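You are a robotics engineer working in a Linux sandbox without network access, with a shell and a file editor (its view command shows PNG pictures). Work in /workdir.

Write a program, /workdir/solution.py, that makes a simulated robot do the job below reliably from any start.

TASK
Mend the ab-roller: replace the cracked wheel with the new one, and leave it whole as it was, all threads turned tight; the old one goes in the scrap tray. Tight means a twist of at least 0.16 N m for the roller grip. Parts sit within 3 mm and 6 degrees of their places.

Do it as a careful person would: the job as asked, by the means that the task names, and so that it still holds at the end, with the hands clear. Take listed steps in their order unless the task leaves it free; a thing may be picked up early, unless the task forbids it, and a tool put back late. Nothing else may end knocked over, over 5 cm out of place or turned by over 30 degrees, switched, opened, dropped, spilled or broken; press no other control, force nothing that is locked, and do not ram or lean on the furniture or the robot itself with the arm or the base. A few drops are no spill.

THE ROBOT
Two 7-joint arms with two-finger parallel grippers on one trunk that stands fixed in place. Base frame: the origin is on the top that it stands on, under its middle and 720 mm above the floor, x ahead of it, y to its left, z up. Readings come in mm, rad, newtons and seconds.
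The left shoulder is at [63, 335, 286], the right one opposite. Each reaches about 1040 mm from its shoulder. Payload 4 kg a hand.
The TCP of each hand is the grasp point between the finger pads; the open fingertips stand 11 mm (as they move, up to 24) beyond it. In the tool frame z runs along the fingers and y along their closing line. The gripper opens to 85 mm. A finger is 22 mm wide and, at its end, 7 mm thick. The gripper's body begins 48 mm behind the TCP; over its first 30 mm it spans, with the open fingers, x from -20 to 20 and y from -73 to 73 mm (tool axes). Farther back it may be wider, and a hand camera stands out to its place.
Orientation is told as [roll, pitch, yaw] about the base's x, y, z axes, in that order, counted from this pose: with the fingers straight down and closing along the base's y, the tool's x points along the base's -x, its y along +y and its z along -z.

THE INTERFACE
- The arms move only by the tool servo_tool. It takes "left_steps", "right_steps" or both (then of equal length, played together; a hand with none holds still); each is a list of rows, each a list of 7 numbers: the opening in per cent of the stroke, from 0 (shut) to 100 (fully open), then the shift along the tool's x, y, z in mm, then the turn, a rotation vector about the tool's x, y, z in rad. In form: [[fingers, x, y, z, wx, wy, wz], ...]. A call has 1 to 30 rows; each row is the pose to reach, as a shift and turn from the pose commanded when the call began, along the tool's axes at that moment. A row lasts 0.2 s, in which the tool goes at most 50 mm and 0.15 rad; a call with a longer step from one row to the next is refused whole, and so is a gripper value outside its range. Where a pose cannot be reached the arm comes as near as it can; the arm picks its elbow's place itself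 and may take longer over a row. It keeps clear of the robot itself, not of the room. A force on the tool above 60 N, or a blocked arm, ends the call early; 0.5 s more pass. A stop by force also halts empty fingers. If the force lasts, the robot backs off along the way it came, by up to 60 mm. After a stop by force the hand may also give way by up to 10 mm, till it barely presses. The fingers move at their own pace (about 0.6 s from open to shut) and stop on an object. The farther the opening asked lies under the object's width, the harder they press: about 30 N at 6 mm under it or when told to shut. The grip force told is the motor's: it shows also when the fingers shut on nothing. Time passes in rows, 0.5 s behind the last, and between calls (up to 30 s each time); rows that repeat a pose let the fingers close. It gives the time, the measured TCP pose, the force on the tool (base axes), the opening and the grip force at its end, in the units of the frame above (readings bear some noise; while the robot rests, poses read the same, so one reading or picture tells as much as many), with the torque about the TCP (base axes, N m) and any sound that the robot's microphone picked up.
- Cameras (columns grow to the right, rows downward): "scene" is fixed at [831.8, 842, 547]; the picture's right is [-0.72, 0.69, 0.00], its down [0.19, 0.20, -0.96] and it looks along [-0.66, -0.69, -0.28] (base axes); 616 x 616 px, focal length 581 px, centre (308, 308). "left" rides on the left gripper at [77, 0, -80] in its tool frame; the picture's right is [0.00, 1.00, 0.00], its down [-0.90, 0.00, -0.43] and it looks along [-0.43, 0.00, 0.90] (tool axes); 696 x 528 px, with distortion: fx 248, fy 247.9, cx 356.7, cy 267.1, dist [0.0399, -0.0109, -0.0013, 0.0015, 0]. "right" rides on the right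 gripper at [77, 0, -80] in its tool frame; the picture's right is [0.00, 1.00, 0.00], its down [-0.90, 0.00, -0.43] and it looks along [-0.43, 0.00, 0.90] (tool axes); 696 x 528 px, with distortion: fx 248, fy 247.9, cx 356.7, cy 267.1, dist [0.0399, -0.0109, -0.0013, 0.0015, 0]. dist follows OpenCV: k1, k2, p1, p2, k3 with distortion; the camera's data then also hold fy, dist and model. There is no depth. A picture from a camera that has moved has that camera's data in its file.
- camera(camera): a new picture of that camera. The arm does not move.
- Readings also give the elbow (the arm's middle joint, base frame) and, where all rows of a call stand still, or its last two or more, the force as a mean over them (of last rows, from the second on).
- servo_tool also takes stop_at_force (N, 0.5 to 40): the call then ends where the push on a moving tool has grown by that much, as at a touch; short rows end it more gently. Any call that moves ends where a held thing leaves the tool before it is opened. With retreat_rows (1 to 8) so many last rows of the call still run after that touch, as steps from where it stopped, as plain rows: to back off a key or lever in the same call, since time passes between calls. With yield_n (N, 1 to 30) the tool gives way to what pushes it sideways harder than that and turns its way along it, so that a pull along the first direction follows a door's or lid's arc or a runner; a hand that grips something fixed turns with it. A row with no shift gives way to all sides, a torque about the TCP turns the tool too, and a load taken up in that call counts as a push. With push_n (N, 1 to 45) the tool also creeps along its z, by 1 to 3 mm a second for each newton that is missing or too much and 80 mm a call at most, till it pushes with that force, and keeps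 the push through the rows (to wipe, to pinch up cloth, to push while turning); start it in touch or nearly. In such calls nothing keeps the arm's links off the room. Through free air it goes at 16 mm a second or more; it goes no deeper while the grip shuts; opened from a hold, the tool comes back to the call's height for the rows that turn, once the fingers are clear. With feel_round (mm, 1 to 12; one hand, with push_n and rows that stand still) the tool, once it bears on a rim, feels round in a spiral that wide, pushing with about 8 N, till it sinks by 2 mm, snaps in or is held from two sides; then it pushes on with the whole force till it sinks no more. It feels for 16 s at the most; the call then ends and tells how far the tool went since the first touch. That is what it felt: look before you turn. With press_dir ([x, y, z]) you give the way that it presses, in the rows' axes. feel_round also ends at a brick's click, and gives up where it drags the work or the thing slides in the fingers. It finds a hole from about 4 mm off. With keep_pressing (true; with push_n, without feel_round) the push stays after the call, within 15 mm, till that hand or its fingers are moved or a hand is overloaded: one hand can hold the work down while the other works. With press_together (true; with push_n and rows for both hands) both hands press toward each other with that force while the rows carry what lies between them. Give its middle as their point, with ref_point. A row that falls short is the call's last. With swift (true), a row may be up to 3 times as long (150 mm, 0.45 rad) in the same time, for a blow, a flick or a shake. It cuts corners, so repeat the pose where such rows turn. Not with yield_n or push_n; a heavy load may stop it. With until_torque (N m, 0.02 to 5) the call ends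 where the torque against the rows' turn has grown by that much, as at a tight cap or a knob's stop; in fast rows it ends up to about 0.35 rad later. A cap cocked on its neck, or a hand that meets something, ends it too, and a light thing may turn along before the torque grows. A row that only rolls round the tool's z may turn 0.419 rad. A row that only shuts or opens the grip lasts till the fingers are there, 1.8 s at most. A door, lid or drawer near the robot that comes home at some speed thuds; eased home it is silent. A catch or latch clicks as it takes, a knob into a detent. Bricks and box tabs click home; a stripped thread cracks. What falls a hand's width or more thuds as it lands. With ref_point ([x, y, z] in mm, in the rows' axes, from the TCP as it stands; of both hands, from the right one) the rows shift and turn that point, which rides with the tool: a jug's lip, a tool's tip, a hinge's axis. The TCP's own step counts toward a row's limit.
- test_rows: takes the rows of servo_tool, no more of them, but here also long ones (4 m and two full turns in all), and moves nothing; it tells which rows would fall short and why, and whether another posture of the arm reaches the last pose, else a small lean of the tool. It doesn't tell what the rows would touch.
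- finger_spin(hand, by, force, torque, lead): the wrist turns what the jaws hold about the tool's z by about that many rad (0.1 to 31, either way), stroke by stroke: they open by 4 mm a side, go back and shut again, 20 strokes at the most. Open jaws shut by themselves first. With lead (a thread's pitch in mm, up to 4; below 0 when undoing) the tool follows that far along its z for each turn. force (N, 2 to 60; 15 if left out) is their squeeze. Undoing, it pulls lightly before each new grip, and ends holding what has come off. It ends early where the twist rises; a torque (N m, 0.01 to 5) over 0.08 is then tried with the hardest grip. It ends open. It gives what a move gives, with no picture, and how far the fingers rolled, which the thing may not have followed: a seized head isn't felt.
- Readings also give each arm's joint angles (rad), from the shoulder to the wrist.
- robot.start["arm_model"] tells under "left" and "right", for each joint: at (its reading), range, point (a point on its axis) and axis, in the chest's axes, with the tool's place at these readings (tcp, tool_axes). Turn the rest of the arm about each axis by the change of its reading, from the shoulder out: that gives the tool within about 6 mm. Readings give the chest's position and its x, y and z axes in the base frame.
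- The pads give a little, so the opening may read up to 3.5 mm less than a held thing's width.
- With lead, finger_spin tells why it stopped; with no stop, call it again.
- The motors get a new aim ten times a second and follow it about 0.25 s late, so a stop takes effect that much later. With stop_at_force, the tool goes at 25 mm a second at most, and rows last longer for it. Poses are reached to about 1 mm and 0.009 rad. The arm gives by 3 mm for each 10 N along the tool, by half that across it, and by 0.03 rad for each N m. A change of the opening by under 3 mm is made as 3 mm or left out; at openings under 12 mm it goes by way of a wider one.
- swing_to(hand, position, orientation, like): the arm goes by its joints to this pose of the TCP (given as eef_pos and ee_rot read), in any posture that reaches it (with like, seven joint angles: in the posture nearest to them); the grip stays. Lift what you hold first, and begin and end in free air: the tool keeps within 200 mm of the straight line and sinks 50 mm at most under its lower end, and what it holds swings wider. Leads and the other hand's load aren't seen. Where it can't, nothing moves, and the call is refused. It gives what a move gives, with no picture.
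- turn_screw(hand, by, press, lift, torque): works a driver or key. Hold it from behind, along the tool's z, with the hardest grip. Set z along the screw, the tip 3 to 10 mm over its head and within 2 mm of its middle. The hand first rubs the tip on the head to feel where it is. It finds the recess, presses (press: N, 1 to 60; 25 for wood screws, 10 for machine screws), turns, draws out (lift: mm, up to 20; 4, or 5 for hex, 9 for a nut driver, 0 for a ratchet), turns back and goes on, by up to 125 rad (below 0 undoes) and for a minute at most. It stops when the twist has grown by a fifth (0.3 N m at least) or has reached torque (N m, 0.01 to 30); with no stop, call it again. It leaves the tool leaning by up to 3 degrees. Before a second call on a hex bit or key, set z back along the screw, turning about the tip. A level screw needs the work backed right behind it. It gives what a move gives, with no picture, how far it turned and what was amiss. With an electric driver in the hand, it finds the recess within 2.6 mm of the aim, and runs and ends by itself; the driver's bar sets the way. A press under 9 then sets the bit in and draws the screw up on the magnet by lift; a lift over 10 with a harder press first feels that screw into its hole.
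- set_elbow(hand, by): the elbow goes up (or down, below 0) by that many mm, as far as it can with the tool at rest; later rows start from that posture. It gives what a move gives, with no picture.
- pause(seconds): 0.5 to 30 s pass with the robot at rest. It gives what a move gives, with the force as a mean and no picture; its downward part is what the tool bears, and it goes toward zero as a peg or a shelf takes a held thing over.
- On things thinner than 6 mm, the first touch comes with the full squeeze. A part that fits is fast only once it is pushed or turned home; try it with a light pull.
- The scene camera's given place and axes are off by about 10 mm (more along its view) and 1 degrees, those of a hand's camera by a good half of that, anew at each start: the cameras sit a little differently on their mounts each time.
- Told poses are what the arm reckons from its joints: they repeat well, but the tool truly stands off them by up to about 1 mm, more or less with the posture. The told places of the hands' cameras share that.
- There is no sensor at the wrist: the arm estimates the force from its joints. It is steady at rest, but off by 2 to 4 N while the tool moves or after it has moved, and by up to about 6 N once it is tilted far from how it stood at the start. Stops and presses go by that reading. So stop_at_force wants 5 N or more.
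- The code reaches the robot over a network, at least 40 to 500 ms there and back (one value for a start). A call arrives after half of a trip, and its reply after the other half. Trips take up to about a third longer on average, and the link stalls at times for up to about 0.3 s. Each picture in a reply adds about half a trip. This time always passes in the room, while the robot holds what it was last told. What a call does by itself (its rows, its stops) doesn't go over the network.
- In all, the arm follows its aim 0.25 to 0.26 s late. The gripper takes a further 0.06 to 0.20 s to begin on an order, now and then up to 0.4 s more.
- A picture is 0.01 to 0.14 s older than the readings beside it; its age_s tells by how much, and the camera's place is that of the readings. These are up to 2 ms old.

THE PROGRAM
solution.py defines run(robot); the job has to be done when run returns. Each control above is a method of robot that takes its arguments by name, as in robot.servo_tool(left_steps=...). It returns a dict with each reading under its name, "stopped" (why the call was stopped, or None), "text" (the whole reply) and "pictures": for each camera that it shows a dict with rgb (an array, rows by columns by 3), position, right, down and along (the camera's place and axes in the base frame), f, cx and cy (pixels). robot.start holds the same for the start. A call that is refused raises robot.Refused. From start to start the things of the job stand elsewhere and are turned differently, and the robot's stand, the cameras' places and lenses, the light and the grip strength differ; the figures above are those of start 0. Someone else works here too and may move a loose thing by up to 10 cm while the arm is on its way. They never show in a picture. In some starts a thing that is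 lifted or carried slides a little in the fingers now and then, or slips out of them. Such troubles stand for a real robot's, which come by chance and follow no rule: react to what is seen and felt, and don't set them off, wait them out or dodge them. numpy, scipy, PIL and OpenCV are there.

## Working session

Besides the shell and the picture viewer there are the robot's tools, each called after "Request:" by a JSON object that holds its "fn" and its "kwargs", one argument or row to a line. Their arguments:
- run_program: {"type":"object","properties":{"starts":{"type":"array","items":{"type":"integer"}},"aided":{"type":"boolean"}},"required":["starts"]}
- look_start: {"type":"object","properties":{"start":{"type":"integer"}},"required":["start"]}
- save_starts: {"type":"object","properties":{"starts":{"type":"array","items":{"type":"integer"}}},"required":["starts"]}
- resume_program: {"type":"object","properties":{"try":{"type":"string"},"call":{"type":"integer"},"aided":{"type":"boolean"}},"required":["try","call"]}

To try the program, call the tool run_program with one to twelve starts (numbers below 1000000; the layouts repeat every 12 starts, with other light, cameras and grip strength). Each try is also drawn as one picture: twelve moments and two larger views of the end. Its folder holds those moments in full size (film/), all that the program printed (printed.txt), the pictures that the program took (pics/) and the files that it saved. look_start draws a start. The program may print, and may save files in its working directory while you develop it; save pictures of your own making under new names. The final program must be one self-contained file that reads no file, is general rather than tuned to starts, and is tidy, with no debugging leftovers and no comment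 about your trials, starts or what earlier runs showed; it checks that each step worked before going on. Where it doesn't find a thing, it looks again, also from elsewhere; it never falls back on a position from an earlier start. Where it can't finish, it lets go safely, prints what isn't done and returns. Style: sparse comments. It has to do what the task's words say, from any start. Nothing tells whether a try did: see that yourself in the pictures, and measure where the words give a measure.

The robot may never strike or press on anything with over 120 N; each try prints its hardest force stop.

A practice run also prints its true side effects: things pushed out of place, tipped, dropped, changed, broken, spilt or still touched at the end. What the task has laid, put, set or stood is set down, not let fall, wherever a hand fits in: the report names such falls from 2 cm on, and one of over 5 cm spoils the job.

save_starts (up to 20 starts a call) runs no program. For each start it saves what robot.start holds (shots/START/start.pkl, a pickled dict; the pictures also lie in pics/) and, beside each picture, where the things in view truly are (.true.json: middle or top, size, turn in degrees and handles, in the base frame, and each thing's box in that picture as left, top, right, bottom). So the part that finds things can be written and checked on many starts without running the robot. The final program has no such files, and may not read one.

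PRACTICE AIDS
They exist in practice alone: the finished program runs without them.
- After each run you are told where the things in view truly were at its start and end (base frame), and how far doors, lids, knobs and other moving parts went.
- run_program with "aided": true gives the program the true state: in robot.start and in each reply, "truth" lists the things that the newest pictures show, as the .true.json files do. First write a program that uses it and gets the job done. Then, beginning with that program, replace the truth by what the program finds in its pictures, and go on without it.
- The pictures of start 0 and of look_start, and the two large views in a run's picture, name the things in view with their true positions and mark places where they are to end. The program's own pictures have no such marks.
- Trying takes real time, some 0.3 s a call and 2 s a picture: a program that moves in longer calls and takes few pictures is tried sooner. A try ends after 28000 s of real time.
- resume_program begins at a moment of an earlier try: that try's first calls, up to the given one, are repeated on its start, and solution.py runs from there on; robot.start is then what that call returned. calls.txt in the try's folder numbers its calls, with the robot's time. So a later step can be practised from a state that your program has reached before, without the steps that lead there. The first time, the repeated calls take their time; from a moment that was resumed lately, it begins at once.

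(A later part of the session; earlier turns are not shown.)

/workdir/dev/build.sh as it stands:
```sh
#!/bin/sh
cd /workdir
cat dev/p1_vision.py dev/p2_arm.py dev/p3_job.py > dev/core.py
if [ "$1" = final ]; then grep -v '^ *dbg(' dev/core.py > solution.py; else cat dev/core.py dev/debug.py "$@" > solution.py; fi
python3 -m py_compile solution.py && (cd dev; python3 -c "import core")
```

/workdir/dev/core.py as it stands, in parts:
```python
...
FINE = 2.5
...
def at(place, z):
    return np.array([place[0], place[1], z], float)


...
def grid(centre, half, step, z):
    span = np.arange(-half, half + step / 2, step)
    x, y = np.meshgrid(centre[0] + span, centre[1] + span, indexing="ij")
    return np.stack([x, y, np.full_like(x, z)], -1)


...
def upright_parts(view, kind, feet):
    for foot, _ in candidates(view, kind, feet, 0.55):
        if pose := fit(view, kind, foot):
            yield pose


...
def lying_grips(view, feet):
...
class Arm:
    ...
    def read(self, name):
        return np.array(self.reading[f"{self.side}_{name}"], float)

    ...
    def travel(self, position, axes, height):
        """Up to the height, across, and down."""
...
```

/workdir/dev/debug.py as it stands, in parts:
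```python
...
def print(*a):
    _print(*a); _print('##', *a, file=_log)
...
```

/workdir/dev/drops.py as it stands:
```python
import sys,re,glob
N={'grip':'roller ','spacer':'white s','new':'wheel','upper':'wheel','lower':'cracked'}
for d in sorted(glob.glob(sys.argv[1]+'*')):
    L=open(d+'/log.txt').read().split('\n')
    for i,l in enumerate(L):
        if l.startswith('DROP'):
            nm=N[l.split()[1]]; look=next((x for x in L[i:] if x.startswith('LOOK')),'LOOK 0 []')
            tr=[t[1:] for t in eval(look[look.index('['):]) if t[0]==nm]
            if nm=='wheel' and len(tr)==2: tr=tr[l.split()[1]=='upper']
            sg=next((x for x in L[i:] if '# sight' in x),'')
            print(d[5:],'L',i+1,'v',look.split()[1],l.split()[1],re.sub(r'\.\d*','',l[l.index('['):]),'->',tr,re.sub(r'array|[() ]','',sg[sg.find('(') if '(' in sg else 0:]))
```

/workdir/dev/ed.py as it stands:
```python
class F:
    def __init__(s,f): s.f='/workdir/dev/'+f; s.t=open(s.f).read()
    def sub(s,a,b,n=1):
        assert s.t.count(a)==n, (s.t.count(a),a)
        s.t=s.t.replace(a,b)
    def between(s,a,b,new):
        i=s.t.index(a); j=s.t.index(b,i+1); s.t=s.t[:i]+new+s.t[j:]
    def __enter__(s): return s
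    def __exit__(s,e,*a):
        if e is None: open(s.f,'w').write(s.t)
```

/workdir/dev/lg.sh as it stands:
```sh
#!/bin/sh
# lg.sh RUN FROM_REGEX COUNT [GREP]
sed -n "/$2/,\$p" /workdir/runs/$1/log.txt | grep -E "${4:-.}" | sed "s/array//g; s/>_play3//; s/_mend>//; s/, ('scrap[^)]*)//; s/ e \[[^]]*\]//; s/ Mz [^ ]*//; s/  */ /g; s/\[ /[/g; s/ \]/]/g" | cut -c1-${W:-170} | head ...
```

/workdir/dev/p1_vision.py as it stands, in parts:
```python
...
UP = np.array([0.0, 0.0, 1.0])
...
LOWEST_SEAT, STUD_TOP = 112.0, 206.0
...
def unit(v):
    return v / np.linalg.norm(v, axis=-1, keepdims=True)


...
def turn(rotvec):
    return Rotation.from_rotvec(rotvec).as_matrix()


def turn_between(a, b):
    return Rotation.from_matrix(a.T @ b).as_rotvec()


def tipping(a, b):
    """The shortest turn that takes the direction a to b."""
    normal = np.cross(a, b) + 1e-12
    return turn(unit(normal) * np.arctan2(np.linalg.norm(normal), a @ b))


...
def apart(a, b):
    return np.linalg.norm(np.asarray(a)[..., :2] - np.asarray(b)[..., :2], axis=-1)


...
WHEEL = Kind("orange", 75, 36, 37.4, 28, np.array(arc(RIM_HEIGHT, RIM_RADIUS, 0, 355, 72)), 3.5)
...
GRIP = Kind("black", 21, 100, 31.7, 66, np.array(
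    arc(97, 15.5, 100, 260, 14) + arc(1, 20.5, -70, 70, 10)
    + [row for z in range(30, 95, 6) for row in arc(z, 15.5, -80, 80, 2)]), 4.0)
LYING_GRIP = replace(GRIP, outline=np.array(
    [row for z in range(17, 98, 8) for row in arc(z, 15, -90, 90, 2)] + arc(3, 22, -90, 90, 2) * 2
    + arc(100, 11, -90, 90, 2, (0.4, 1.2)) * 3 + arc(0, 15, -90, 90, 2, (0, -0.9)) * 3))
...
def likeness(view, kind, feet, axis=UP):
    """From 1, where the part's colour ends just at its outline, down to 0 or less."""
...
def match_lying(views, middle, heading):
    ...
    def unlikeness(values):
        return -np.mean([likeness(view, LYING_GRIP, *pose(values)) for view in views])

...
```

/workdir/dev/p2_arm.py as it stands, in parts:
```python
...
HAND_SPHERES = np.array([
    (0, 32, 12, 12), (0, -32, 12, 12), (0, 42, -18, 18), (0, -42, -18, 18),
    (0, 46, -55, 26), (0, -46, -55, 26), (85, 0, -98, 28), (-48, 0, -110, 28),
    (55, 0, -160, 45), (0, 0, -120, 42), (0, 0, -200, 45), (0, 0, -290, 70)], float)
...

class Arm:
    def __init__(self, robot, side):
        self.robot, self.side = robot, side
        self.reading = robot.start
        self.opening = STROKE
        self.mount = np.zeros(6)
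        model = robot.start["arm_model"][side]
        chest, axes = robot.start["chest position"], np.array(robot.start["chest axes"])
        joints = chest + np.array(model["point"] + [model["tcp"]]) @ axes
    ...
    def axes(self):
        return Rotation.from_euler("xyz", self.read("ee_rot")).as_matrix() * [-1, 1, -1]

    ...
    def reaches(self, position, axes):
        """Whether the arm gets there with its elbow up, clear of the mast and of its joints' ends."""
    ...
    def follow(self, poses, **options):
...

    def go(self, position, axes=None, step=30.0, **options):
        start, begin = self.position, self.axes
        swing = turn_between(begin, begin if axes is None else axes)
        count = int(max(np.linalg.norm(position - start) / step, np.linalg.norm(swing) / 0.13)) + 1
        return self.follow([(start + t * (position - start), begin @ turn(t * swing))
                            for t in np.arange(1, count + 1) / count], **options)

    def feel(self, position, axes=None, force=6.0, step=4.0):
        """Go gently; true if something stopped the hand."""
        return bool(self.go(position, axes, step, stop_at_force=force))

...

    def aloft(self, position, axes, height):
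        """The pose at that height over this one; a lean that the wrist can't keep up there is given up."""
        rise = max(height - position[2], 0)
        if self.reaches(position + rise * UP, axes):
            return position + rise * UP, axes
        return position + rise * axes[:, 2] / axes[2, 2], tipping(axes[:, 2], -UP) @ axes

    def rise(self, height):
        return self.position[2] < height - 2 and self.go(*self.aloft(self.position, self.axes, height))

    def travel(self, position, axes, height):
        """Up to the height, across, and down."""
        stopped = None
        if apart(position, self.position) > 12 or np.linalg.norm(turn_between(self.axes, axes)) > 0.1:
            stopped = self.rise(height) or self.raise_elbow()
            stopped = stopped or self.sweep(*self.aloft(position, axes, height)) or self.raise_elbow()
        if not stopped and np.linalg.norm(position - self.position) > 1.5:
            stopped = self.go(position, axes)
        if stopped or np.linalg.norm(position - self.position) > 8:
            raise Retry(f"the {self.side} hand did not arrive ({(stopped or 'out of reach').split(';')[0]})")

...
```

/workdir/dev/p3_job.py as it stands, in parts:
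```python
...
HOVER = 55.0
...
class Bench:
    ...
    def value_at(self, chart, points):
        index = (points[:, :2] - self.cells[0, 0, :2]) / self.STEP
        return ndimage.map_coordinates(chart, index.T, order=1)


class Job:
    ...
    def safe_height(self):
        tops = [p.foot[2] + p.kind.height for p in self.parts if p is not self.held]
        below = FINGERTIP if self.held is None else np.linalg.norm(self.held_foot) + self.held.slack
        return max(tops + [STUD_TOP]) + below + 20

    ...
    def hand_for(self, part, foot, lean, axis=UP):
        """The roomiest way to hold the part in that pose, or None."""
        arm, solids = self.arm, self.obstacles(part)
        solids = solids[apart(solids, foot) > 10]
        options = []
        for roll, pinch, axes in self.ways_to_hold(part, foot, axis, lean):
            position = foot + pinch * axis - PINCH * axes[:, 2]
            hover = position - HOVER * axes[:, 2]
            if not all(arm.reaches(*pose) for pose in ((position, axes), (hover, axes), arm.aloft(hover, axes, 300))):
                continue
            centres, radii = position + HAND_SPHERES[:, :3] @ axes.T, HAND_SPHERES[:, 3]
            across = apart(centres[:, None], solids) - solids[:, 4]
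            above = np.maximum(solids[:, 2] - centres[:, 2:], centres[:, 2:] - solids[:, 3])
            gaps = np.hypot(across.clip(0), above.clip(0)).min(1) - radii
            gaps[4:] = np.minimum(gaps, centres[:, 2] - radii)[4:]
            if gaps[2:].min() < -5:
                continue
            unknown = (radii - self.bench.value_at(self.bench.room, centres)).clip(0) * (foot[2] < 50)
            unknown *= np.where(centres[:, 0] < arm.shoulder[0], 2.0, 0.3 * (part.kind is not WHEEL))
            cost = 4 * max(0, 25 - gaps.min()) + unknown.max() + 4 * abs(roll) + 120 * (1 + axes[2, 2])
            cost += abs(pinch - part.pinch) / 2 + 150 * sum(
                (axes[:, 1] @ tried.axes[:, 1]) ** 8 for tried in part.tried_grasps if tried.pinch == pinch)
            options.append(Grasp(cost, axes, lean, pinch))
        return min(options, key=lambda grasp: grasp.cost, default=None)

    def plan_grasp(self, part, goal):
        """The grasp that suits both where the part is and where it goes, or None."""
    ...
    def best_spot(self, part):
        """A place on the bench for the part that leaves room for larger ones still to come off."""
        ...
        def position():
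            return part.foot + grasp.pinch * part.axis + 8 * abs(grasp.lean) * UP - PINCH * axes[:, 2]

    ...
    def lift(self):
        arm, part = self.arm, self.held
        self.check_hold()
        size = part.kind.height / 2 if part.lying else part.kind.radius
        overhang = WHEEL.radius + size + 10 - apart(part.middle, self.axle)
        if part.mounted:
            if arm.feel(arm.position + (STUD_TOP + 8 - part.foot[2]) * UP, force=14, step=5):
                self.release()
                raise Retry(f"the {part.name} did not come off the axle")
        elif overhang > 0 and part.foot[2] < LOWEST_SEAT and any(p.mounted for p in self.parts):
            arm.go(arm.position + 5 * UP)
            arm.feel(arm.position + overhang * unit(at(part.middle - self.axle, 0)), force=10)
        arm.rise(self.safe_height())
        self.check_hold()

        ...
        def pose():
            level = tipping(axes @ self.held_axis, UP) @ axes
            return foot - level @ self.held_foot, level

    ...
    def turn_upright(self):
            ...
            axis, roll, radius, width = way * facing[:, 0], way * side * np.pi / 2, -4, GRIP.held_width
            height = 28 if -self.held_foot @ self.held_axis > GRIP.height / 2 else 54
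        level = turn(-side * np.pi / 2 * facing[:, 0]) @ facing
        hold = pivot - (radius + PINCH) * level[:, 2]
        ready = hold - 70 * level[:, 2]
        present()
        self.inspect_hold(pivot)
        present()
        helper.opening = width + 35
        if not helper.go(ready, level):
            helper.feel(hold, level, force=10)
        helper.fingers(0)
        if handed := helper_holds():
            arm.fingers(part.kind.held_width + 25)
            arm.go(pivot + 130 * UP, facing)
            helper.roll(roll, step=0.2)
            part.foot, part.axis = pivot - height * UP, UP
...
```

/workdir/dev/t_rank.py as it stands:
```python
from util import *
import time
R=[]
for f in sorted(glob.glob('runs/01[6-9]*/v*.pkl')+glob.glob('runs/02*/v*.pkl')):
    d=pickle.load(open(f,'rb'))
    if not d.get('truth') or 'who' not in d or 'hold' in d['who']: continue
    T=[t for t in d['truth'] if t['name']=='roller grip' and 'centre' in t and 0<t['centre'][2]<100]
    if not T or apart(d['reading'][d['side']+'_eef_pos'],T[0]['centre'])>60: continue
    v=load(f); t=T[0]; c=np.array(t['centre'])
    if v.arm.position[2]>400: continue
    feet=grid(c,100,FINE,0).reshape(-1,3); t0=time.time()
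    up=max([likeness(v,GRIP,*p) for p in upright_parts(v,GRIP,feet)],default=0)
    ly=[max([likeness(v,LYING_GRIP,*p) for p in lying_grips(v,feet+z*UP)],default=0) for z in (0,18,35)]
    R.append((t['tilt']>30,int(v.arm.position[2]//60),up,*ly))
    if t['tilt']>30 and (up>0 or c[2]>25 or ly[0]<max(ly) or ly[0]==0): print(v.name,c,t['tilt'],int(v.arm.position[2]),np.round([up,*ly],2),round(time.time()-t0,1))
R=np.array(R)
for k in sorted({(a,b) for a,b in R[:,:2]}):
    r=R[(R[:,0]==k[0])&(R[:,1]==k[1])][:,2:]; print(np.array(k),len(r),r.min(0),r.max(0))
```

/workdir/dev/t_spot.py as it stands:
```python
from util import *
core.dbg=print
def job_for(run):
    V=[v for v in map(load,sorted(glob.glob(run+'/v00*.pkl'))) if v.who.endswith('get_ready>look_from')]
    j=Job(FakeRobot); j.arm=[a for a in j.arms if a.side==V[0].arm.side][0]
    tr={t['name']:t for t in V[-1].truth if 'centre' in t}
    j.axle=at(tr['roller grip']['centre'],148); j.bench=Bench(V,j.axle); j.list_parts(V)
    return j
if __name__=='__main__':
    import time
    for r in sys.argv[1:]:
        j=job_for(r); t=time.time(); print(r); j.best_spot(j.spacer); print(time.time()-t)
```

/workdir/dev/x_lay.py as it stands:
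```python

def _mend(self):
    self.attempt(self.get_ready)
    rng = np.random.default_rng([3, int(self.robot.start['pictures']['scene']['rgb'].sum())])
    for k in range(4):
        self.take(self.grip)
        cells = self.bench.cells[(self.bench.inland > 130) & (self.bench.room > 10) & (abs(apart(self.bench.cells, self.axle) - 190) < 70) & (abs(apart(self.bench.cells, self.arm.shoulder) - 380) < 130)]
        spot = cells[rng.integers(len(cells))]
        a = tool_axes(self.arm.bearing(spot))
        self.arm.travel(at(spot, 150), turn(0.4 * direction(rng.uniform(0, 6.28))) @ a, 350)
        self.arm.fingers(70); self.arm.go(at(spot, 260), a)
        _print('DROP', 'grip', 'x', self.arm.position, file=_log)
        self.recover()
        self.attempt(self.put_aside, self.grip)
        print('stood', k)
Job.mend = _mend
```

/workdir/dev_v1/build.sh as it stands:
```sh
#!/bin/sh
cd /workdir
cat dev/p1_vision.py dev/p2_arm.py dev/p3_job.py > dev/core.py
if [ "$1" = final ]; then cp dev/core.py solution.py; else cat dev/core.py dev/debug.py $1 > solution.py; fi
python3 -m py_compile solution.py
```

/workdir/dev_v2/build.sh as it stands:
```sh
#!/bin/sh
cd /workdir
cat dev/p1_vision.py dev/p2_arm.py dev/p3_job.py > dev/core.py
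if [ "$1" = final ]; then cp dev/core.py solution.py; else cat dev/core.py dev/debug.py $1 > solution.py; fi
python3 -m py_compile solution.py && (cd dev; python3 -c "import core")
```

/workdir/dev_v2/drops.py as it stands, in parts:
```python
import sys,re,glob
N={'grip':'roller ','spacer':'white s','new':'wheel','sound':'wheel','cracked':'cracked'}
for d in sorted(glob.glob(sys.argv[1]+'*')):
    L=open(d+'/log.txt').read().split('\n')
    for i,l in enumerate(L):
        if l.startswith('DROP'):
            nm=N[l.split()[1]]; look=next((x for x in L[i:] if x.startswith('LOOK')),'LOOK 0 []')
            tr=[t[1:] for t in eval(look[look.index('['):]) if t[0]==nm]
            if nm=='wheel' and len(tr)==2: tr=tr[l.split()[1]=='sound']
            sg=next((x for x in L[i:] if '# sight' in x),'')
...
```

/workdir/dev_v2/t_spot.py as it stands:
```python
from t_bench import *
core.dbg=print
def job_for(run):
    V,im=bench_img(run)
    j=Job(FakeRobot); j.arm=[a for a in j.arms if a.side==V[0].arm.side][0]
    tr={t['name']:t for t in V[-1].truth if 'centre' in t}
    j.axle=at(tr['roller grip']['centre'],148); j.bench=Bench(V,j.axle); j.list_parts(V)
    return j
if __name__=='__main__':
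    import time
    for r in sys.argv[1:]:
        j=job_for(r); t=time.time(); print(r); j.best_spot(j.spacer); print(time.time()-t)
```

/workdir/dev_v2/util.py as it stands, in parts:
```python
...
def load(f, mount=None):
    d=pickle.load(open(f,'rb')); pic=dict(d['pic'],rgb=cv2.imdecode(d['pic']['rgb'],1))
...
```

```bash
cd /workdir; python3 dev/drops.py runs/025 | cut -c1-140; n=$(grep -n "93 N" runs/025_start11/log.txt | head -1 | cut -d: -f1); sed -n "$((n-5)),$((n+32))p" runs/025_start11/log.txt | sed "s/array//g; s/_mend>//; s/ Mz [^ ]*//; s/  */ /g; s/\[ /[/g; s/ \]/]/g; s/ w [^q]*//" | grep -v -e LOOK -e Trouble | cut -c1-160 | head -24; echo; grep -B6 -m1 "did not get the grip" runs/025_start4/log.txt | sed "s/  */ /g" | cut -c1-170;  W=160 dev/lg.sh 025_start4 'did not get the grip' 24 'plan|out of reach|survey|clasp|LOOK.*roller|upright>(fingers|feel)'; tail -3 runs/025_start7/log.txt | sed "s/  */ /g"| cut -c1-300
```

```text
025_start11 L 90 v 9 grip [ 285 -740  259] -> [([285, -712, 50], 160, 0)] [287.22,-712.93,0.],[0.,0.,1.]
025_start11 L 115 v 14 grip [  72  -754  260] -> [([52, -773, 50], 98, 0)] [53.33,-774.81,0.],[0.,0.,1.]
025_start11 L 141 v 19 grip [ 310 -470  260] -> [([299, -572, 18], 178, 92)] [300.14,-520.56,18.48],[-0.01,-1.,-0.]
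025_start11 L 250 v 36 grip [ 266 -699   260] -> [([360, -677, 18], -81, 92)] [310.98,-684.35,18.77],[0.99,0.14,0.]
025_start3 L 89 v 9 grip [ -57 -635  260] -> [([-83, -656, 50], 101, 0)] [-82.62,-658.47,0.],[0.,0.,1.]
025_start3 L 113 v 14 grip [  21 -590   260] -> [([22, -564, 50], 116, 0)] [22.74,-565.77,0.],[0.,0.,1.]
025_start3 L 138 v 19 grip [ -53 -639  260 ] -> [([-59, -641, 50], 134, 0)] [-59.2,-642.54,0.],[0.,0.,1.]
025_start3 L 162 v 24 grip [ 196 -696  260] -> [([251, -766, 18], -155, 92)] [262.68,-789.81,0.],[0.,0.,1.]
025_start4 L 89 v 8 grip [  24 -170  260] -> [([15, -182, 50], 148, 0)] [16.4,-184.23,0.],[0.,0.,1.]
025_start4 L 116 v 13 grip [  35 -130  260] -> [([-46, -187, 18], 113, 92)] [-241.65,267.9,18.46],[0.73,-0.69,-0.]
244.0 look_from>travel>rise>go [298.9 -571.7 450.2] F [1.1 -0.3 -0.8]q [-0.7 0.1 0.2 1.3 -0. 1.7 0.] e [79 -352 705] 
245.6 check_room>look_from>travel>sweep [351.7 -709.7 449.1] F [-0.5 1.9 0.4]q [-0.8 0.4 0.2 0.8 -0.1 1.9 0.1] e [179 -468 665] 
 # plan grip 0.2 [-0.01 -0.98 -0.2] [-0. 0.2 -0.98] 84 141
247.9 approach>reach_round>travel>sweep [302.1 -619.3 249.8] F [0.4 1.2 -0.5]q [-0.8 0.3 0.3 1.7 -0.2 1.3 -0.5] e [158 -431 682] 
249.8 approach>reach_round>travel>go [306.2 -626.8 138.9] F [1.7 -0.6 3.7]q [-0.7 0.5 0.3 1.8 -0.2 1.1 -0.5] e [216 -473 649] ['stops so far: 1, the hardest at 
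251.6 recover>fingers [306.9 -626.9 139.8] F [-0.4 0.4 1.1]q [-0.7 0.5 0.3 1.8 -0.2 1. -0.4] e [214 -473 650] ['stops so far: 1, the hardest at 93 N']
252.6 recover>back_off>go [307.9 -636.4 192.6] F [0.5 -0.2 -0.9]q [-0.7 0.4 0.3 1.7 -0.2 1.2 -0.5] e [193 -457 663] ['stops so far: 1, the hardest at 93 N']
 # spot upper wheel [0.98 -704.62 0.] [52.48]
 # spot grip [350.98 -709.62 0.] [50.14]
255.0 look_from>travel>rise>go [316. -683.9 450.6] F [-0.5 1.4 -0.2]q [-0.7 0.3 0.4 1. -0.1 1.8 -0.5] e [157 -423 685] ['stops so far: 1, the hardest at 93 N']
256.8 check_room>look_from>travel>sweep [351. -709.9 449.] F [-0.3 0.1 0.7]q [-0.8 0.4 0.3 0.8 -0.1 1.9 0.1] e [183 -463 666] ['stops so far: 1, the hardest at 
 # plan grip 0.28 [-0.01 -0.96 -0.28] [-0. 0.28 -0.96] 66 150
259.3 approach>reach_round>travel>sweep [301.3 -605.2 249.7] F [-0.8 0.5 0.1]q [-0.7 0.4 0.3 1.7 -0.3 1.4 -0.4] e [169 -436 678] ['stops so far: 1, the hardest 
261.1 approach>reach_round>travel>go [308.1 -612.2 144.4] F [3.5 -2.5 1.8]q [-0.7 0.5 0.3 1.8 -0.3 1.1 -0.4] e [219 -477 646] ['stops so far: 2, the hardest at 
262.7 recover>fingers [309.8 -612.9 144.6] F [1.6 0. 2.6]q [-0.7 0.5 0.3 1.8 -0.3 1.1 -0.4] e [218 -478 646] ['stops so far: 2, the hardest at 101 N']
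263.9 recover>back_off>go [308.1 -625.7 197.5] F [0.7 1.5 0.3]q [-0.7 0.5 0.3 1.7 -0.3 1.3 -0.4] e [198 -464 659] ['stops so far: 2, the hardest at 101 N']
 # spot upper wheel [0.98 -704.62 0.] [52.48]
 # spot grip [350.98 -709.62 0.] [50.14]
266.4 look_from>travel>rise>go [314.3 -694.1 450.6] F [-0.4 1.8 -0.4]q [-0.7 0.3 0.4 1. -0.1 1.8 -0.5] e [164 -429 681] ['stops so far: 2, the hardest at 101 N'
268.4 check_room>look_from>travel>sweep [351.3 -709.9 448.8] F [-0.7 1.2 -0.6]q [-0.8 0.4 0.3 0.8 -0.1 1.9 0.1] e [184 -459 665] ['stops so far: 2, the hardest 
 # plan grip -0.2 [0.01 0.98 -0.2] [-0. -0.2 -0.98] 22 165
273.3 approach>reach_round>travel>sweep [301.2 -528.1 251.] F [0.3 0.3 0.]q [-0.7 0. -0.1 2.1 0.2 1. 2.] e [59 -336 707] ['stops so far: 2, the hardest at 101 N
275.1 approach>reach_round>travel>go [312.2 -529.9 146.6] F [3.6 2.2 2.2]q [-0.6 0.2 -0.1 2.2 0.4 0.6 1.7] e [139 -386 694] ['stops so far: 3, the hardest at 10
276.8 recover>fingers [313.2 -529.3 146.7] F [2. 0.7 1.4]q [-0.6 0.2 -0.1 2.2 0.4 0.6 1.7] e [139 -386 694] ['stops so far: 3, the hardest at 101 N']

232.1 approach>reach_round>travel>sweep [ 6.9 -177.8 249.9] F [ 1.7 0.6 -1.2] Mz -0.04 w 51.5 0.1 q [ 1.6 0.5 0.3 1.4 -0.5 1.3 1.4] e [ 51 110 643] 
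233.7 approach>reach_round>travel>go [ 7.6 -179.4 111.2] F [ 0.1 0.8 -1.3] Mz 0.04 w 51.5 0.1 q [ 1.6 0.7 0.2 1.6 -0.6 1. 1.6] e [ 59 55 604] 
LOOK 22 approach>reach_round>stays>shows []
237.0 approach>reach_round>feel>go [ -11.6 -178.3 58.8] F [2.4 1.2 0.6] Mz 0.11 w 51.2 0.0 q [ 1.6 0.8 0.2 1.6 -0.7 0.9 1.6] e [ 52 30 581] 
LOOK 23 approach>reach_round>stays>shows []
238.9 put_aside>take>clasp>fingers [ -11.8 -179. 59.9] F [-0.8 0.8 1.3] Mz 0.12 w 0.0 35.5 q [ 1.6 0.8 0.2 1.6 -0.7 0.9 1.6] e [ 52 28 579] 
## Trouble: the fingers did not get the grip
LOOK 24 put_aside>check_room>look_from [('roller ', [-52, -177, 18], -50, 92)]
 # plan grip 0.6 [-0.73 -0.47 0.5] [-0.56 0. -0.83] 66 121
252.7 approach>reach_round>travel>sweep [-7.1 -198.4 252.9] F [0.9 -0.5 -0.9] w 52.0 0.1 q [1.5 0.6 0.2 1.3 -0.7 1.4 1.5] ['left hand out of reach, approached a
253.5 approach>reach_round>travel>go [-6.9 -198.4 251.9] F [1.2 -0.4 -0.3] w 52.0 0.1 q [1.5 0.6 0.2 1.4 -0.7 1.4 1.5] ['left hand out of reach, approached as f
## Trouble: the left hand did not arrive (out of reach)
 # plan grip 0.6 [-0.73 -0.47 0.5] [-0.56 0. -0.83] 84 183
265.2 approach>reach_round>travel>sweep [4.6 -206.5 267.1] F [0.2 -0.8 -0.9] w 52.0 0.0 q [1.5 0.6 0.2 1.4 -0.7 1.3 1.4] ['left hand out of reach, approached as
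266.0 approach>reach_round>travel>go [3.8 -206.7 261.5] F [-0.7 1.1 -1.5] w 52.0 0.0 q [1.5 0.6 0.2 1.4 -0.7 1.3 1.4] ['left hand out of reach, approached as fa
## Trouble: the left hand did not arrive (out of reach)
 # plan grip 0.6 [-0.76 -0.36 0.54] [-0.4 -0.4 -0.83] 66 228
294.8 survey>look_from>travel>go [74.2 -148.9 249.6] F [0.6 -0.3 -0.1] w 52.0 0.1 q [1.7 0.4 0.2 1.5 -0.1 1.2 0.1] 
LOOK 31 stays>search>survey>look_from []
LOOK 32 stays>search>survey>look_from []
LOOK 33 stays>search>survey>look_from []
 # survey 0.9680941104888916 [-48.25 -181.98 31.03] [-0.85 -0.48 -0.22]
 # plan grip 0.6 [-0.72 -0.49 0.49] [-0.56 0. -0.83] 66 244
307.0 put_aside>take>clasp>fingers [-53.6 -190.1 45.3] F [-0.8 0.7 0.5] w 30.5 44.2 q [1.3 0.9 -0.3 1.6 -0.5 0.8 1.6] 
ELBOW 2.3 take>turn_upright>present>travel [-162 257 635] [-97 387 672] [0.3 -0.1 -0.9] [0.3 -0.4 -0.4 2.2 0.6 0.9 -1.3] ['left hand out of reach, approached as
LOOK 36 put_aside>take>turn_upright>inspect_hold [('roller ', [338, 273, 316], 98, 80)]
326.8 take>turn_upright>feel>go [333.4 205. 329.5] F [-2.6 -3.9 -2.1] w 67.2 0.1 q [0.6 0.7 -0. 1.9 -1.8 1.4 1.] ['TOUCH']
328.4 put_aside>take>turn_upright>fingers [333.4 205.4 329.2] F [-2.6 -2.4 -0.8] w 0.0 31.7 q [0.6 0.7 -0. 1.9 -1.8 1.4 1.] 
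330.1 put_aside>take>turn_upright>fingers [333.6 205.1 329.] F [-2.1 -2.9 -2.2] w 66.8 0.1 q [0.6 0.7 -0. 1.9 -1.8 1.4 1.] 
LOOK 37 put_aside>take>turn_upright>inspect_hold [('roller ', [337, 277, 315], 97, 79)]
346.4 take>turn_upright>feel>go [333.2 206.5 329.5] F [-0.3 -4.1 -2.4] w 66.8 0.1 q [0.6 0.7 -0. 1.9 -1.8 1.4 1.1] ['TOUCH']
ELBOW 2.8 _mend>travel [-156 -487 611] [ -70 -296 683] [-0.5 -0.4 -0.2] [-0.3 -0.3 0.5 1.9 0.2 1.5 1.2] ['right hand out of reach, approached as far as the arm can: row 1']
168.7 _mend>travel>sweep [ -58.9 -567.9 350.7] F [ 0.5 -0.4 -1.4] Mz 0.19 w 31.6 39.1 q [-1.4 -0.4 0.2 2.1 0.4 1.2 -0.5] e [ 19 -169 673] 
171.1 _mend>travel>go [ -59.3 -568.2 186.3] F [-1.1 -1.2 0.3] Mz 0.47 w 31.6 38.8 q [-1.9 -0.1 -0.1 2.5 0.5 0.4 -0.6] e [ 73 -274 703] ['right hand out of reach, approached as far as the arm can: row 6 (row 6: joint 4 at its end (1 is at the shoulder); short by 7.0 mm and 0.0 rad)']
```

```bash
cd /workdir/dev; python3 - <<'E'
from ed import F
with F('p2_arm.py') as f:
    f.between('    def aloft(','    def rise(','''    def aloft(self, position, axes, height):
        """The pose drawn back to that height; a lean that the wrist can't keep up there is given up."""
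        top = position + max(height - position[2], 0) * axes[:, 2] / axes[2, 2]
        return top, axes if self.reaches(top, axes) else tipping(axes[:, 2], -UP) @ axes

''')
    f.sub("            stopped = self.go(position, axes)\n        if stopped or","            stopped = self.go(position, axes, step=12, stop_at_force=12)\n        if stopped or")
    f.between('    def go(','    def feel(','''    def go(self, position, axes=None, step=30.0, **options):
        goal = position, self.axes if axes is None else axes
        return self.follow(way_between((self.position, self.axes), goal, step), **options)

''')
    f.sub('''class Arm:''','''def way_between(start, goal, step):
    shift, swing = goal[0] - start[0], turn_between(start[1], goal[1])
    count = int(max(np.linalg.norm(shift) / step, np.linalg.norm(swing) / 0.13)) + 1
    return [(start[0] + t * shift, start[1] @ turn(t * swing)) for t in np.arange(1, count + 1) / count]


class Arm:''')
with F('p1_vision.py') as f:
    f.sub("        return -np.mean([likeness(view, LYING_GRIP, *pose(values)) for view in views])","        lifted = values[3:].mean() - heights[0][0]\n        return 0.001 * lifted - np.mean([likeness(view, LYING_GRIP, *pose(values)) for view in views])")
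with F('p3_job.py') as f:
    f.between('''            hover = position - HOVER * axes[:, 2]''','''            cost = 4 * max''','''            hover = position - HOVER * axes[:, 2], axes
            way = [(position, axes)] + way_between((position, axes), hover, 20)
            way += way_between(hover, arm.aloft(*hover, STUD_TOP + 45), 20)
            if not all(arm.reaches(*pose) for pose in (way[0], hover, way[-1])):
                continue
            centres, radii = np.array([p + HAND_SPHERES[:, :3] @ r.T for p, r in way]), HAND_SPHERES[:, 3]
            across = apart(centres[:, :, None], solids) - solids[:, 4]
            above = np.maximum(solids[:, 2] - centres[..., 2:], centres[..., 2:] - solids[:, 3])
            gaps = np.hypot(across.clip(0), above.clip(0)).min((0, 2)) - radii
            gaps[4:] = np.minimum(gaps, centres[0, :, 2] - radii)[4:]
            if gaps[2:].min() < -5:
                continue
            unknown = (radii - self.bench.value_at(self.bench.room, centres[0])).clip(0) * (foot[2] < 50)
            unknown *= np.where(centres[0, :, 0] < arm.shoulder[0], 2.0, 0.3 * (part.kind is not WHEEL))
''')
    f.sub('''        arm.rise(self.safe_height())
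''','''        if part.kind is WHEEL and not part.mounted:
            arm.go(arm.position + max(GRIP.height + 10 - part.foot[2], 0) * UP)
        arm.rise(self.safe_height())
''')
    f.sub("width + 35","width + 44",2)
E
cd ..; dev/build.sh; cat > dev/t_plan.py <<'E'
from t_spot import *
import time
core.dbg=lambda *a:0
for run in ('runs/024_start3','runs/024_start9','runs/024_start11','runs/024_start6','runs/021_start0','runs/021_start2'):
    j=job_for(run); t=time.time()
    a,b=j.plan_grasp(j.new,j.new.home),j.plan_grasp(j.lower_wheel,j.tray)
    print(run,[(x.lean,round(x.cost)) for x in (a,b)],round(time.time()-t,2),end=' '); t=time.time()
    print([j.best_spot(p) for p in (j.grip,j.spacer,j.upper_wheel)],round(time.time()-t,2))
for run,f,a in (('runs/024_start3',[235.13,-613.84,20.5],[-0.2,0.98,-0.05]),('runs/025_start11',[300.14,-520.56,18.48],[-0.01,-1.,0]),('runs/021_start4',[205,-34,20],[-0.05,-1,-0.05]),('runs/022_start0',[31,-270,20],[.98,-.2,-.05])):
    j=job_for(run); g=j.grip; g.foot,g.axis=np.array(f,float),unit(np.array(a)); t=time.time(); x=j.plan_grasp(g,None)
    print(run,x and (x.lean,x.pinch,round(x.cost),x.axes[:,2]),round(time.time()-t,2))
E
python3 dev/t_plan.py
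```

```text
runs/024_start3 [(np.float64(-0.0), 0), (np.float64(0.2), 13)] 0.17 [array([ 280., -680.,    0.]), array([ 295., -805.,    0.]), array([ -55., -645.,    0.])] 0.16
runs/024_start9 [(np.float64(-0.0), 0), (np.float64(0.2), 13)] 0.16 [array([320.,  45.,   0.]), array([310., 445.,   0.]), array([ 315., -135.,    0.])] 1.54
runs/024_start11 [(np.float64(-0.0), 0), (np.float64(0.1), 5)] 0.17 [array([ 346., -710.,    0.]), array([-104., -845.,    0.]), array([  -4., -695.,    0.])] 0.15
runs/024_start6 [(np.float64(-0.0), 0), (np.float64(0.2), 13)] 0.16 [array([ 160., -725.,    0.]), array([ 280., -765.,    0.]), array([ -20., -690.,    0.])] 0.15Traceback (most recent call last):
  File "/workdir/dev/t_plan.py", line 5, in <module>
    j=job_for(run); t=time.time()
  File "/workdir/dev/t_spot.py", line 7, in job_for
    j.axle=at(tr['roller grip']['centre'],148); j.bench=Bench(V,j.axle); j.list_parts(V)
                                                                         ~~~~~~~~~~~~^^^
  File "/workdir/dev/core.py", line 732, in list_parts
    raise Retry("the scrap tray or the new wheel was not found")
core.Retry: the scrap tray or the new wheel was not found
```

```bash
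cd /workdir; python3 - <<'E'
t=open('/workdir/dev/t_spot.py').read()
t=t.replace("    j=Job(FakeRobot)","    m=load(sorted(glob.glob(run+'/v*.pkl'))[-1]).mount\n    for v in V: v.mount=m\n    j=Job(FakeRobot)")
open('/workdir/dev/t_spot.py','w').write(t)
t=open('/workdir/dev/x_lay.py').read()
t=t.replace("at(spot, 150), turn(0.4 *","at(spot, 120), turn(0.55 *").replace("[3, int","[4, int").replace("- 380) < 130","- 430) < 100").replace("(self.bench.room > 10)","(self.bench.room > 50) & (self.bench.cells[..., 0] > 100)").replace("- 190) < 70","- 230) < 50")
t=t.replace("        self.arm.travel(at(spot, 120)","        with suppress(Retry): self.arm.travel(at(spot, 120)")
open('/workdir/dev/x_lay.py','w').write(t)
E
python3 dev/t_plan.py | tail -6; dev/build.sh dev/x_lay.py
```

```text
runs/021_start0 [(np.float64(-0.0), 0), (np.float64(0.2), 13)] 0.16 [array([  81., -180.,    0.]), array([326.,  45.,   0.]), array([311., 445.,   0.])] 1.75
runs/021_start2 [(np.float64(0.28), 25), (np.float64(0.2), 13)] 0.17 [array([ 255., -700.,    0.]), array([ 295., -820.,    0.]), array([-130., -675.,    0.])] 0.15
runs/024_start3 (np.float64(0.44), 22, 78, array([-0.3,  0.3, -0.9])) 0.06
runs/025_start11 (np.float64(0.6), 84, 152, array([-0.4 ,  0.4 , -0.83])) 0.12
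runs/021_start4 (np.float64(0.44), 84, 74, array([-0.3,  0.3, -0.9])) 0.06
runs/022_start0 None 0.1
```

Request:
{"fn": "run_program", "kwargs": {
  "starts": [3,9,11],
  "aided": true
}}

```text
start 3: the program crashed; ended at 423 s after 226 calls; force stops 0; side effects: ar grip is still touched; picture: runs/026_start3/film.png
truly, at the start (base frame, mm): wheel middle [119.0, -779.0, 18.0], turned 104.0 degrees; wheel middle [150.0, -520.0, 166.0], turned 90.0 degrees; white spacer middle [150.0, -520.0, 190.0], turned 90.0 degrees; roller grip middle [150.0, -520.0, 246.0], turned 90.0 degrees; cracked wheel middle [150.0, -520.0, 130.0], turned 90.0 degrees; scrap top [240.0, -270.0, 4.0], turned 90.0 degrees
truly, at the end (base frame, mm): wheel middle [119.0, -779.0, 18.0], turned 104.0 degrees; wheel middle [150.0, -520.0, 166.0], turned 90.0 degrees; white spacer middle [150.0, -520.0, 190.0], turned 90.0 degrees; roller grip middle [-136.0, -804.0, 321.0], turned 86.0 degrees; cracked wheel middle [150.0, -520.0, 130.0], turned 90.0 degrees; scrap top [240.0, -270.0, 4.0], turned 90.0 degrees
truly, parts that move: yellow prize box front wall turns from 90 (shut) to 0 (open) degrees: 0 at the start, 0 to 0 on the way, 0 at the end; yellow prize box right front ear turns from 90 (shut) to 0 (open) degrees: -0 at the start, -0 to -0 on the way, -0 at the end; yellow prize box left inner wall turns from 90 (shut) to 0 (open) degrees: 0 at the start, 0 to 0 on the way, 0 at the end
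stood 0
stood 1
Traceback (most recent call last):
  File "solution.py", line 1360, in run
    job.mend()
    ~~~~~~~~^^
  File "solution.py", line 1420, in _mend
    spot = cells[rng.integers(len(cells))]
                 ~~~~~~~~~~~~^^^^^^^^^^^^
  File "numpy/random/_generator.pyx", line 677, in numpy.random._generator.Generator.integers
  File "numpy/random/_bounded_integers.pyx", line 1334, in numpy.random._bounded_integers._rand_int64
ValueError: high <= 0

start 9: the program crashed; ended at 157 s after 81 calls; force stops 0; side effects: ar grip is still touched; picture: runs/026_start9/film.png
truly, at the start (base frame, mm): wheel middle [149.0, -167.0, 18.0], turned -114.0 degrees; wheel middle [150.0, -20.0, 166.0], turned 90.0 degrees; white spacer middle [150.0, -20.0, 190.0], turned 90.0 degrees; roller grip middle [150.0, -20.0, 246.0], turned 90.0 degrees; cracked wheel middle [150.0, -20.0, 130.0], turned 90.0 degrees; scrap top [241.0, 230.0, 4.0], turned 90.0 degrees
truly, at the end (base frame, mm): wheel middle [149.0, -167.0, 18.0], turned -114.0 degrees; wheel middle [150.0, -20.0, 166.0], turned 90.0 degrees; white spacer middle [150.0, -20.0, 190.0], turned 90.0 degrees; roller grip middle [149.0, -20.0, 322.0], turned -108.0 degrees; cracked wheel middle [150.0, -20.0, 130.0], turned 90.0 degrees; scrap top [241.0, 230.0, 4.0], turned 90.0 degrees; scrap tray middle [241.0, 230.0, 18.0], turned 90.0 degrees; red wound rope middle [248.0, -505.0, 16.0], turned 93.0 degrees
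Traceback (most recent call last):
  File "solution.py", line 1360, in run
    job.mend()
    ~~~~~~~~^^
  File "solution.py", line 1420, in _mend
    spot = cells[rng.integers(len(cells))]
                 ~~~~~~~~~~~~^^^^^^^^^^^^
  File "numpy/random/_generator.pyx", line 677, in numpy.random._generator.Generator.integers
  File "numpy/random/_bounded_integers.pyx", line 1334, in numpy.random._bounded_integers._rand_int64
ValueError: high <= 0

start 11: the program crashed; ended at 444 s after 221 calls; force stops 0; side effects: ar grip is still touched; picture: runs/026_start11/film.png
truly, at the start (base frame, mm): wheel middle [195.0, -798.0, 18.0], turned -152.0 degrees; wheel middle [201.0, -570.0, 166.0], turned 90.0 degrees; white spacer middle [200.0, -570.0, 190.0], turned 90.0 degrees; roller grip middle [201.0, -570.0, 246.0], turned 90.0 degrees; cracked wheel middle [201.0, -570.0, 130.0], turned 90.0 degrees; scrap top [291.0, -320.0, 4.0], turned 90.0 degrees
truly, at the end (base frame, mm): wheel middle [195.0, -798.0, 18.0], turned -152.0 degrees; wheel middle [201.0, -570.0, 166.0], turned 90.0 degrees; white spacer middle [200.0, -570.0, 190.0], turned 90.0 degrees; roller grip middle [-89.0, -853.0, 321.0], turned 134.0 degrees; cracked wheel middle [201.0, -570.0, 130.0], turned 90.0 degrees; scrap top [291.0, -320.0, 4.0], turned 90.0 degrees; yellow prize box right front ear middle [380.0, 455.0, 2.0], turned to -0.0 degrees (shut 90.0, open 0.0)
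truly, parts that move: yellow prize box left inner wall turns from 90 (shut) to 0 (open) degrees: 0 at the start, 0 to 0 on the way, 0 at the end; yellow prize box left wall top turns from 90 (shut) to 0 (open) degrees: 0 at the start, 0 to 0 on the way, 0 at the end; yellow prize box front wall turns from 90 (shut) to 0 (open) degrees: 0 at the start, 0 to 0 on the way, 0 at the end; yellow prize box right front ear turns from 90 (shut) to 0 (open) degrees: -0 at the start, -0 to -0 on the way, -0 at the end; yellow prize box right outer wall turns from 90 (shut) to 0 (open) degrees: -0 at the start, -0 to -0 on the way, -0 at the end
stood 0
Trouble: the right hand did not arrive (stopped in row 6 (right hand): the held thing left the tool)
stood 1
Traceback (most recent call last):
  File "solution.py", line 1360, in run
    job.mend()
    ~~~~~~~~^^
  File "solution.py", line 1420, in _mend
    spot = cells[rng.integers(len(cells))]
                 ~~~~~~~~~~~~^^^^^^^^^^^^
  File "numpy/random/_generator.pyx", line 677, in numpy.random._generator.Generator.integers
  File "numpy/random/_bounded_integers.pyx", line 1334, in numpy.random._bounded_integers._rand_int64
ValueError: high <= 0
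```

```bash
cd /workdir; python3 dev/drops.py runs/026 | cut -c1-140; grep -h -E "# (survey|plan|handed)" runs/026_start{3,11}/log.txt | sed "s/  */ /g" | cut -c1-100; grep -B4 -A14 "left the tool)" runs/026_start11/log.txt | sed "s/array//g; s/_mend>//; s/ Mz [^ ]*//; s/  */ /g; s/\[ /[/g; s/ \]/]/g; s/ q .*//" | grep -v "look_from>travel" | cut -c1-150; cat runs/020_start47/calls.txt | grep -n -i -B3 -A1 "left the" | cut -c1-200 | head
```

```text
026_start11 L 92 v 9 grip [ 311 -714  261 ] -> [([349, -730, 50], -165, 0)] [350.95,-730.77,0.],[0.,0.,1.]
026_start11 L 118 v 14 grip [ 311 -715  261] -> [([367, -875, 18], 133, 92)] [404.5,-840.35,18.01],[-0.75,-0.66,0.]
026_start3 L 89 v 9 grip [ 252 -725  259] -> [([255, -760, 18], -160, 92)] [240.9,-711.99,18.05],[0.32,-0.95,-0.]
026_start3 L 153 v 21 grip [ 246 -676  260] -> [([303, -689, 18], -121, 92)] [291.18,-680.5,0.],[0.,0.,1.]
 # plan grip -0.0 [ 0.42 -0.91 -0. ] [-0. 0. -1.] 66 7
 # plan grip 0.1 [ 0.35 -0.94 -0.03] [-0.1 0. -1. ] 84 15
 # handed [ 312.15 -265.69 302. ] [0. 0. 1.]
 # survey 0.997496274198597 [ 302.8 -688.86 19.23] [ 0.79 -0.61 -0.02]
 # plan grip -0.0 [ 0.79 -0.61 0. ] [ 0. 0. -1.] 66 22
 # handed [ 312.15 -265.69 302. ] [0. 0. 1.]
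 # plan grip -0.0 [-0.38 -0.92 -0. ] [-0. 0. -1.] 66 0
 # plan grip -0.0 [ 0.59 -0.81 -0. ] [-0. 0. -1.] 66 0
 # survey 0.999369383304381 [ 367.31 -872.15 18.63] [-0.76 -0.65 0.01]
 # plan grip -0.0 [-0.76 -0.65 0. ] [ 0. 0. -1.] 66 6
 # handed [ 312.02 -265.67 302. ] [0. 0. 1.]
 # survey 0.9986668444789969 [ 395.13 -788.3 18.31] [ 0.54 -0.84 0. ]
 # plan grip -0.0 [ 0.54 -0.84 0. ] [ 0. 0. -1.] 66 21
 # handed [ 312.02 -265.67 302. ] [0. 0. 1.]
 # plan grip -0.0 [-0.27 -0.96 -0. ] [-0. 0. -1.] 66 0
 # spot upper wheel [0.91 -704.53 0.] [52.48]
 # spot grip [350.91 -709.53 0.] [50.14]
305.4 set_down>carry>travel>sweep [349.9 -710.6 344.5] F [-0.6 1.5 -0.1] w 31.9 26.0
308.6 set_down>carry>travel>go [350.3 -709.6 279.] F [0.4 0.2 1.4] w 0.0 14.5
## Trouble: the right hand did not arrive (stopped in row 6 (right hand): the held thing left the tool)
310.0 recover>fingers [350.3 -709.7 278.9] F [0.4 0.3 1.4] w 55.2 0.1
311.2 recover>back_off>go [350.2 -709.1 334.4] F [-0.8 1.1 -1.7] w 55.2 0.2
LOOK 24 recover>search>look_from [('roller ', [394, -789, 18], -145, 92)]
LOOK 25 recover>search>watch>look_from []
 # sight grip (([367.58, -747.5 , 18.01]), ([0.54, -0.84, 0.]))
LOOK 26 recover>search>watch>look_from []
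 # sight grip (([368.05, -746.89, 18.]), ([0.54, -0.84, 0.]))
LOOK 27 recover>search>survey>look_from []
LOOK 28 recover>search>survey>look_from []
```

```bash
cd /workdir; sed -i 's/for z in (0,18,35)/for z in (0,30)/; s/\[.centre.\])>60/["centre"])>90/; s/(up>0 or c\[2\]>25 or ly\[0\]<max(ly) or ly\[0\]==0)/up>0.6/' dev/t_rank.py; timeout 550 python3 dev/t_rank.py | tail -30
```

```text
(no output)
```

```bash
cd /workdir; nproc; uptime; cat dev/t_rank.py | sed -n 4,9p; sed -i "s/sorted(glob.glob('runs\/01\[6-9\]\*\/v\*.pkl')+glob.glob('runs\/02\*\/v\*.pkl'))/sorted(glob.glob('runs\/026*\/v*.pkl'))/" dev/t_rank.py; time timeout 100 python3 -u dev/t_rank.py
```

```text
2
 06:41:35 up  2:48,  0 users,  load average: 0.97, 0.89, 0.57
for f in sorted(glob.glob('runs/01[6-9]*/v*.pkl')+glob.glob('runs/02*/v*.pkl')):
    d=pickle.load(open(f,'rb'))
    if not d.get('truth') or 'who' not in d or 'hold' in d['who']: continue
    T=[t for t in d['truth'] if t['name']=='roller grip' and 'centre' in t and 0<t['centre'][2]<100]
    if not T or apart(d['reading'][d['side']+'_eef_pos'],T[0]["centre"])>90: continue
    v=load(f); t=T[0]; c=np.array(t['centre'])
026_start11/v025 [ 394. -789.   18.] 92 350 [0.65 1.   0.88] 3.0
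026_start11/v026 [ 394. -789.   18.] 92 350 [0.81 1.   0.86] 3.8
026_start11/v029 [ 394. -789.   18.] 92 250 [0.65 1.   0.8 ] 3.9
026_start3/v011 [ 255. -760.   18.] 92 351 [0.77 1.   0.91] 3.3
026_start3/v012 [ 255. -760.   18.] 92 350 [0.7 1.  0.9] 3.6
026_start3/v014 [ 255. -760.   18.] 92 350 [0.75 1.   0.91] 3.5
026_start3/v015 [ 255. -760.   18.] 92 350 [0.79 1.   0.9 ] 3.3
026_start3/v016 [ 255. -760.   18.] 92 351 [0.76 1.   0.88] 3.3
026_start3/v022 [ 303. -689.   18.] 92 350 [0.75 1.   0.92] 3.7
real	1m40.007s
user	1m40.032s
sys	0m0.106s
```

```bash
cd /workdir; cat > dev/t_rank.py <<'E'
from util import *
R=[]
for f in sorted(glob.glob('runs/018*/v*.pkl')+glob.glob('runs/02[4-6]*/v*.pkl')):
    d=pickle.load(open(f,'rb'))
    if not d.get('truth') or 'hold' in d['who'] or 'check_room' in d['who'] or 'survey' in d['who']: continue
    T=[t for t in d['truth'] if t['name']=='roller grip' and 'centre' in t and 0<t['centre'][2]<100]
    if not T or apart(d['reading'][d['side']+'_eef_pos'],T[0]["centre"])>130: continue
    v=load(f); t=T[0]; c=np.array(t['centre'])
    feet=grid(c,100,FINE,0).reshape(-1,3)
    up=max([likeness(v,GRIP,*p) for p in upright_parts(v,GRIP,feet)],default=0)
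    ly=max([likeness(v,LYING_GRIP,*p) for p in islice(lying_grips(v,feet),1)],default=0)
    R.append((t['tilt']>30,int(v.arm.position[2]//60),up,ly,up-ly))
R=np.array(R)
for k in sorted({(a,b) for a,b in R[:,:2]}):
    r=R[(R[:,0]==k[0])&(R[:,1]==k[1])][:,2:]; print(np.array(k),len(r),r.min(0),r.max(0))
E
time timeout 400 python3 -u dev/t_rank.py
```

```text
[0. 0.] 1 [0. 0. 0.] [0. 0. 0.]
[0. 1.] 18 [ 0.    0.   -0.83] [1.   0.83 0.95]
[0. 2.] 28 [0.86 0.   0.22] [1.   0.71 1.  ]
[0. 4.] 1 [0.9  0.89 0.01] [0.9  0.89 0.01]
[0. 5.] 20 [0.83 0.   0.19] [0.99 0.69 0.99]
[0. 7.] 12 [0.88 0.   0.23] [0.98 0.66 0.98]
[1. 0.] 16 [ 0.    0.62 -1.  ] [ 0.    1.   -0.62]
[1. 1.] 25 [ 0.    0.72 -1.  ] [ 0.    1.   -0.72]
[1. 2.] 1 [ 0.  1. -1.] [ 0.  1. -1.]
[1. 5.] 31 [ 0.    0.79 -1.  ] [ 0.81  1.   -0.19]
[1. 7.] 9 [ 0.    0.85 -1.  ] [ 0.78  1.   -0.19]
real	1m41.218s
user	1m41.100s
sys	0m0.232s
```

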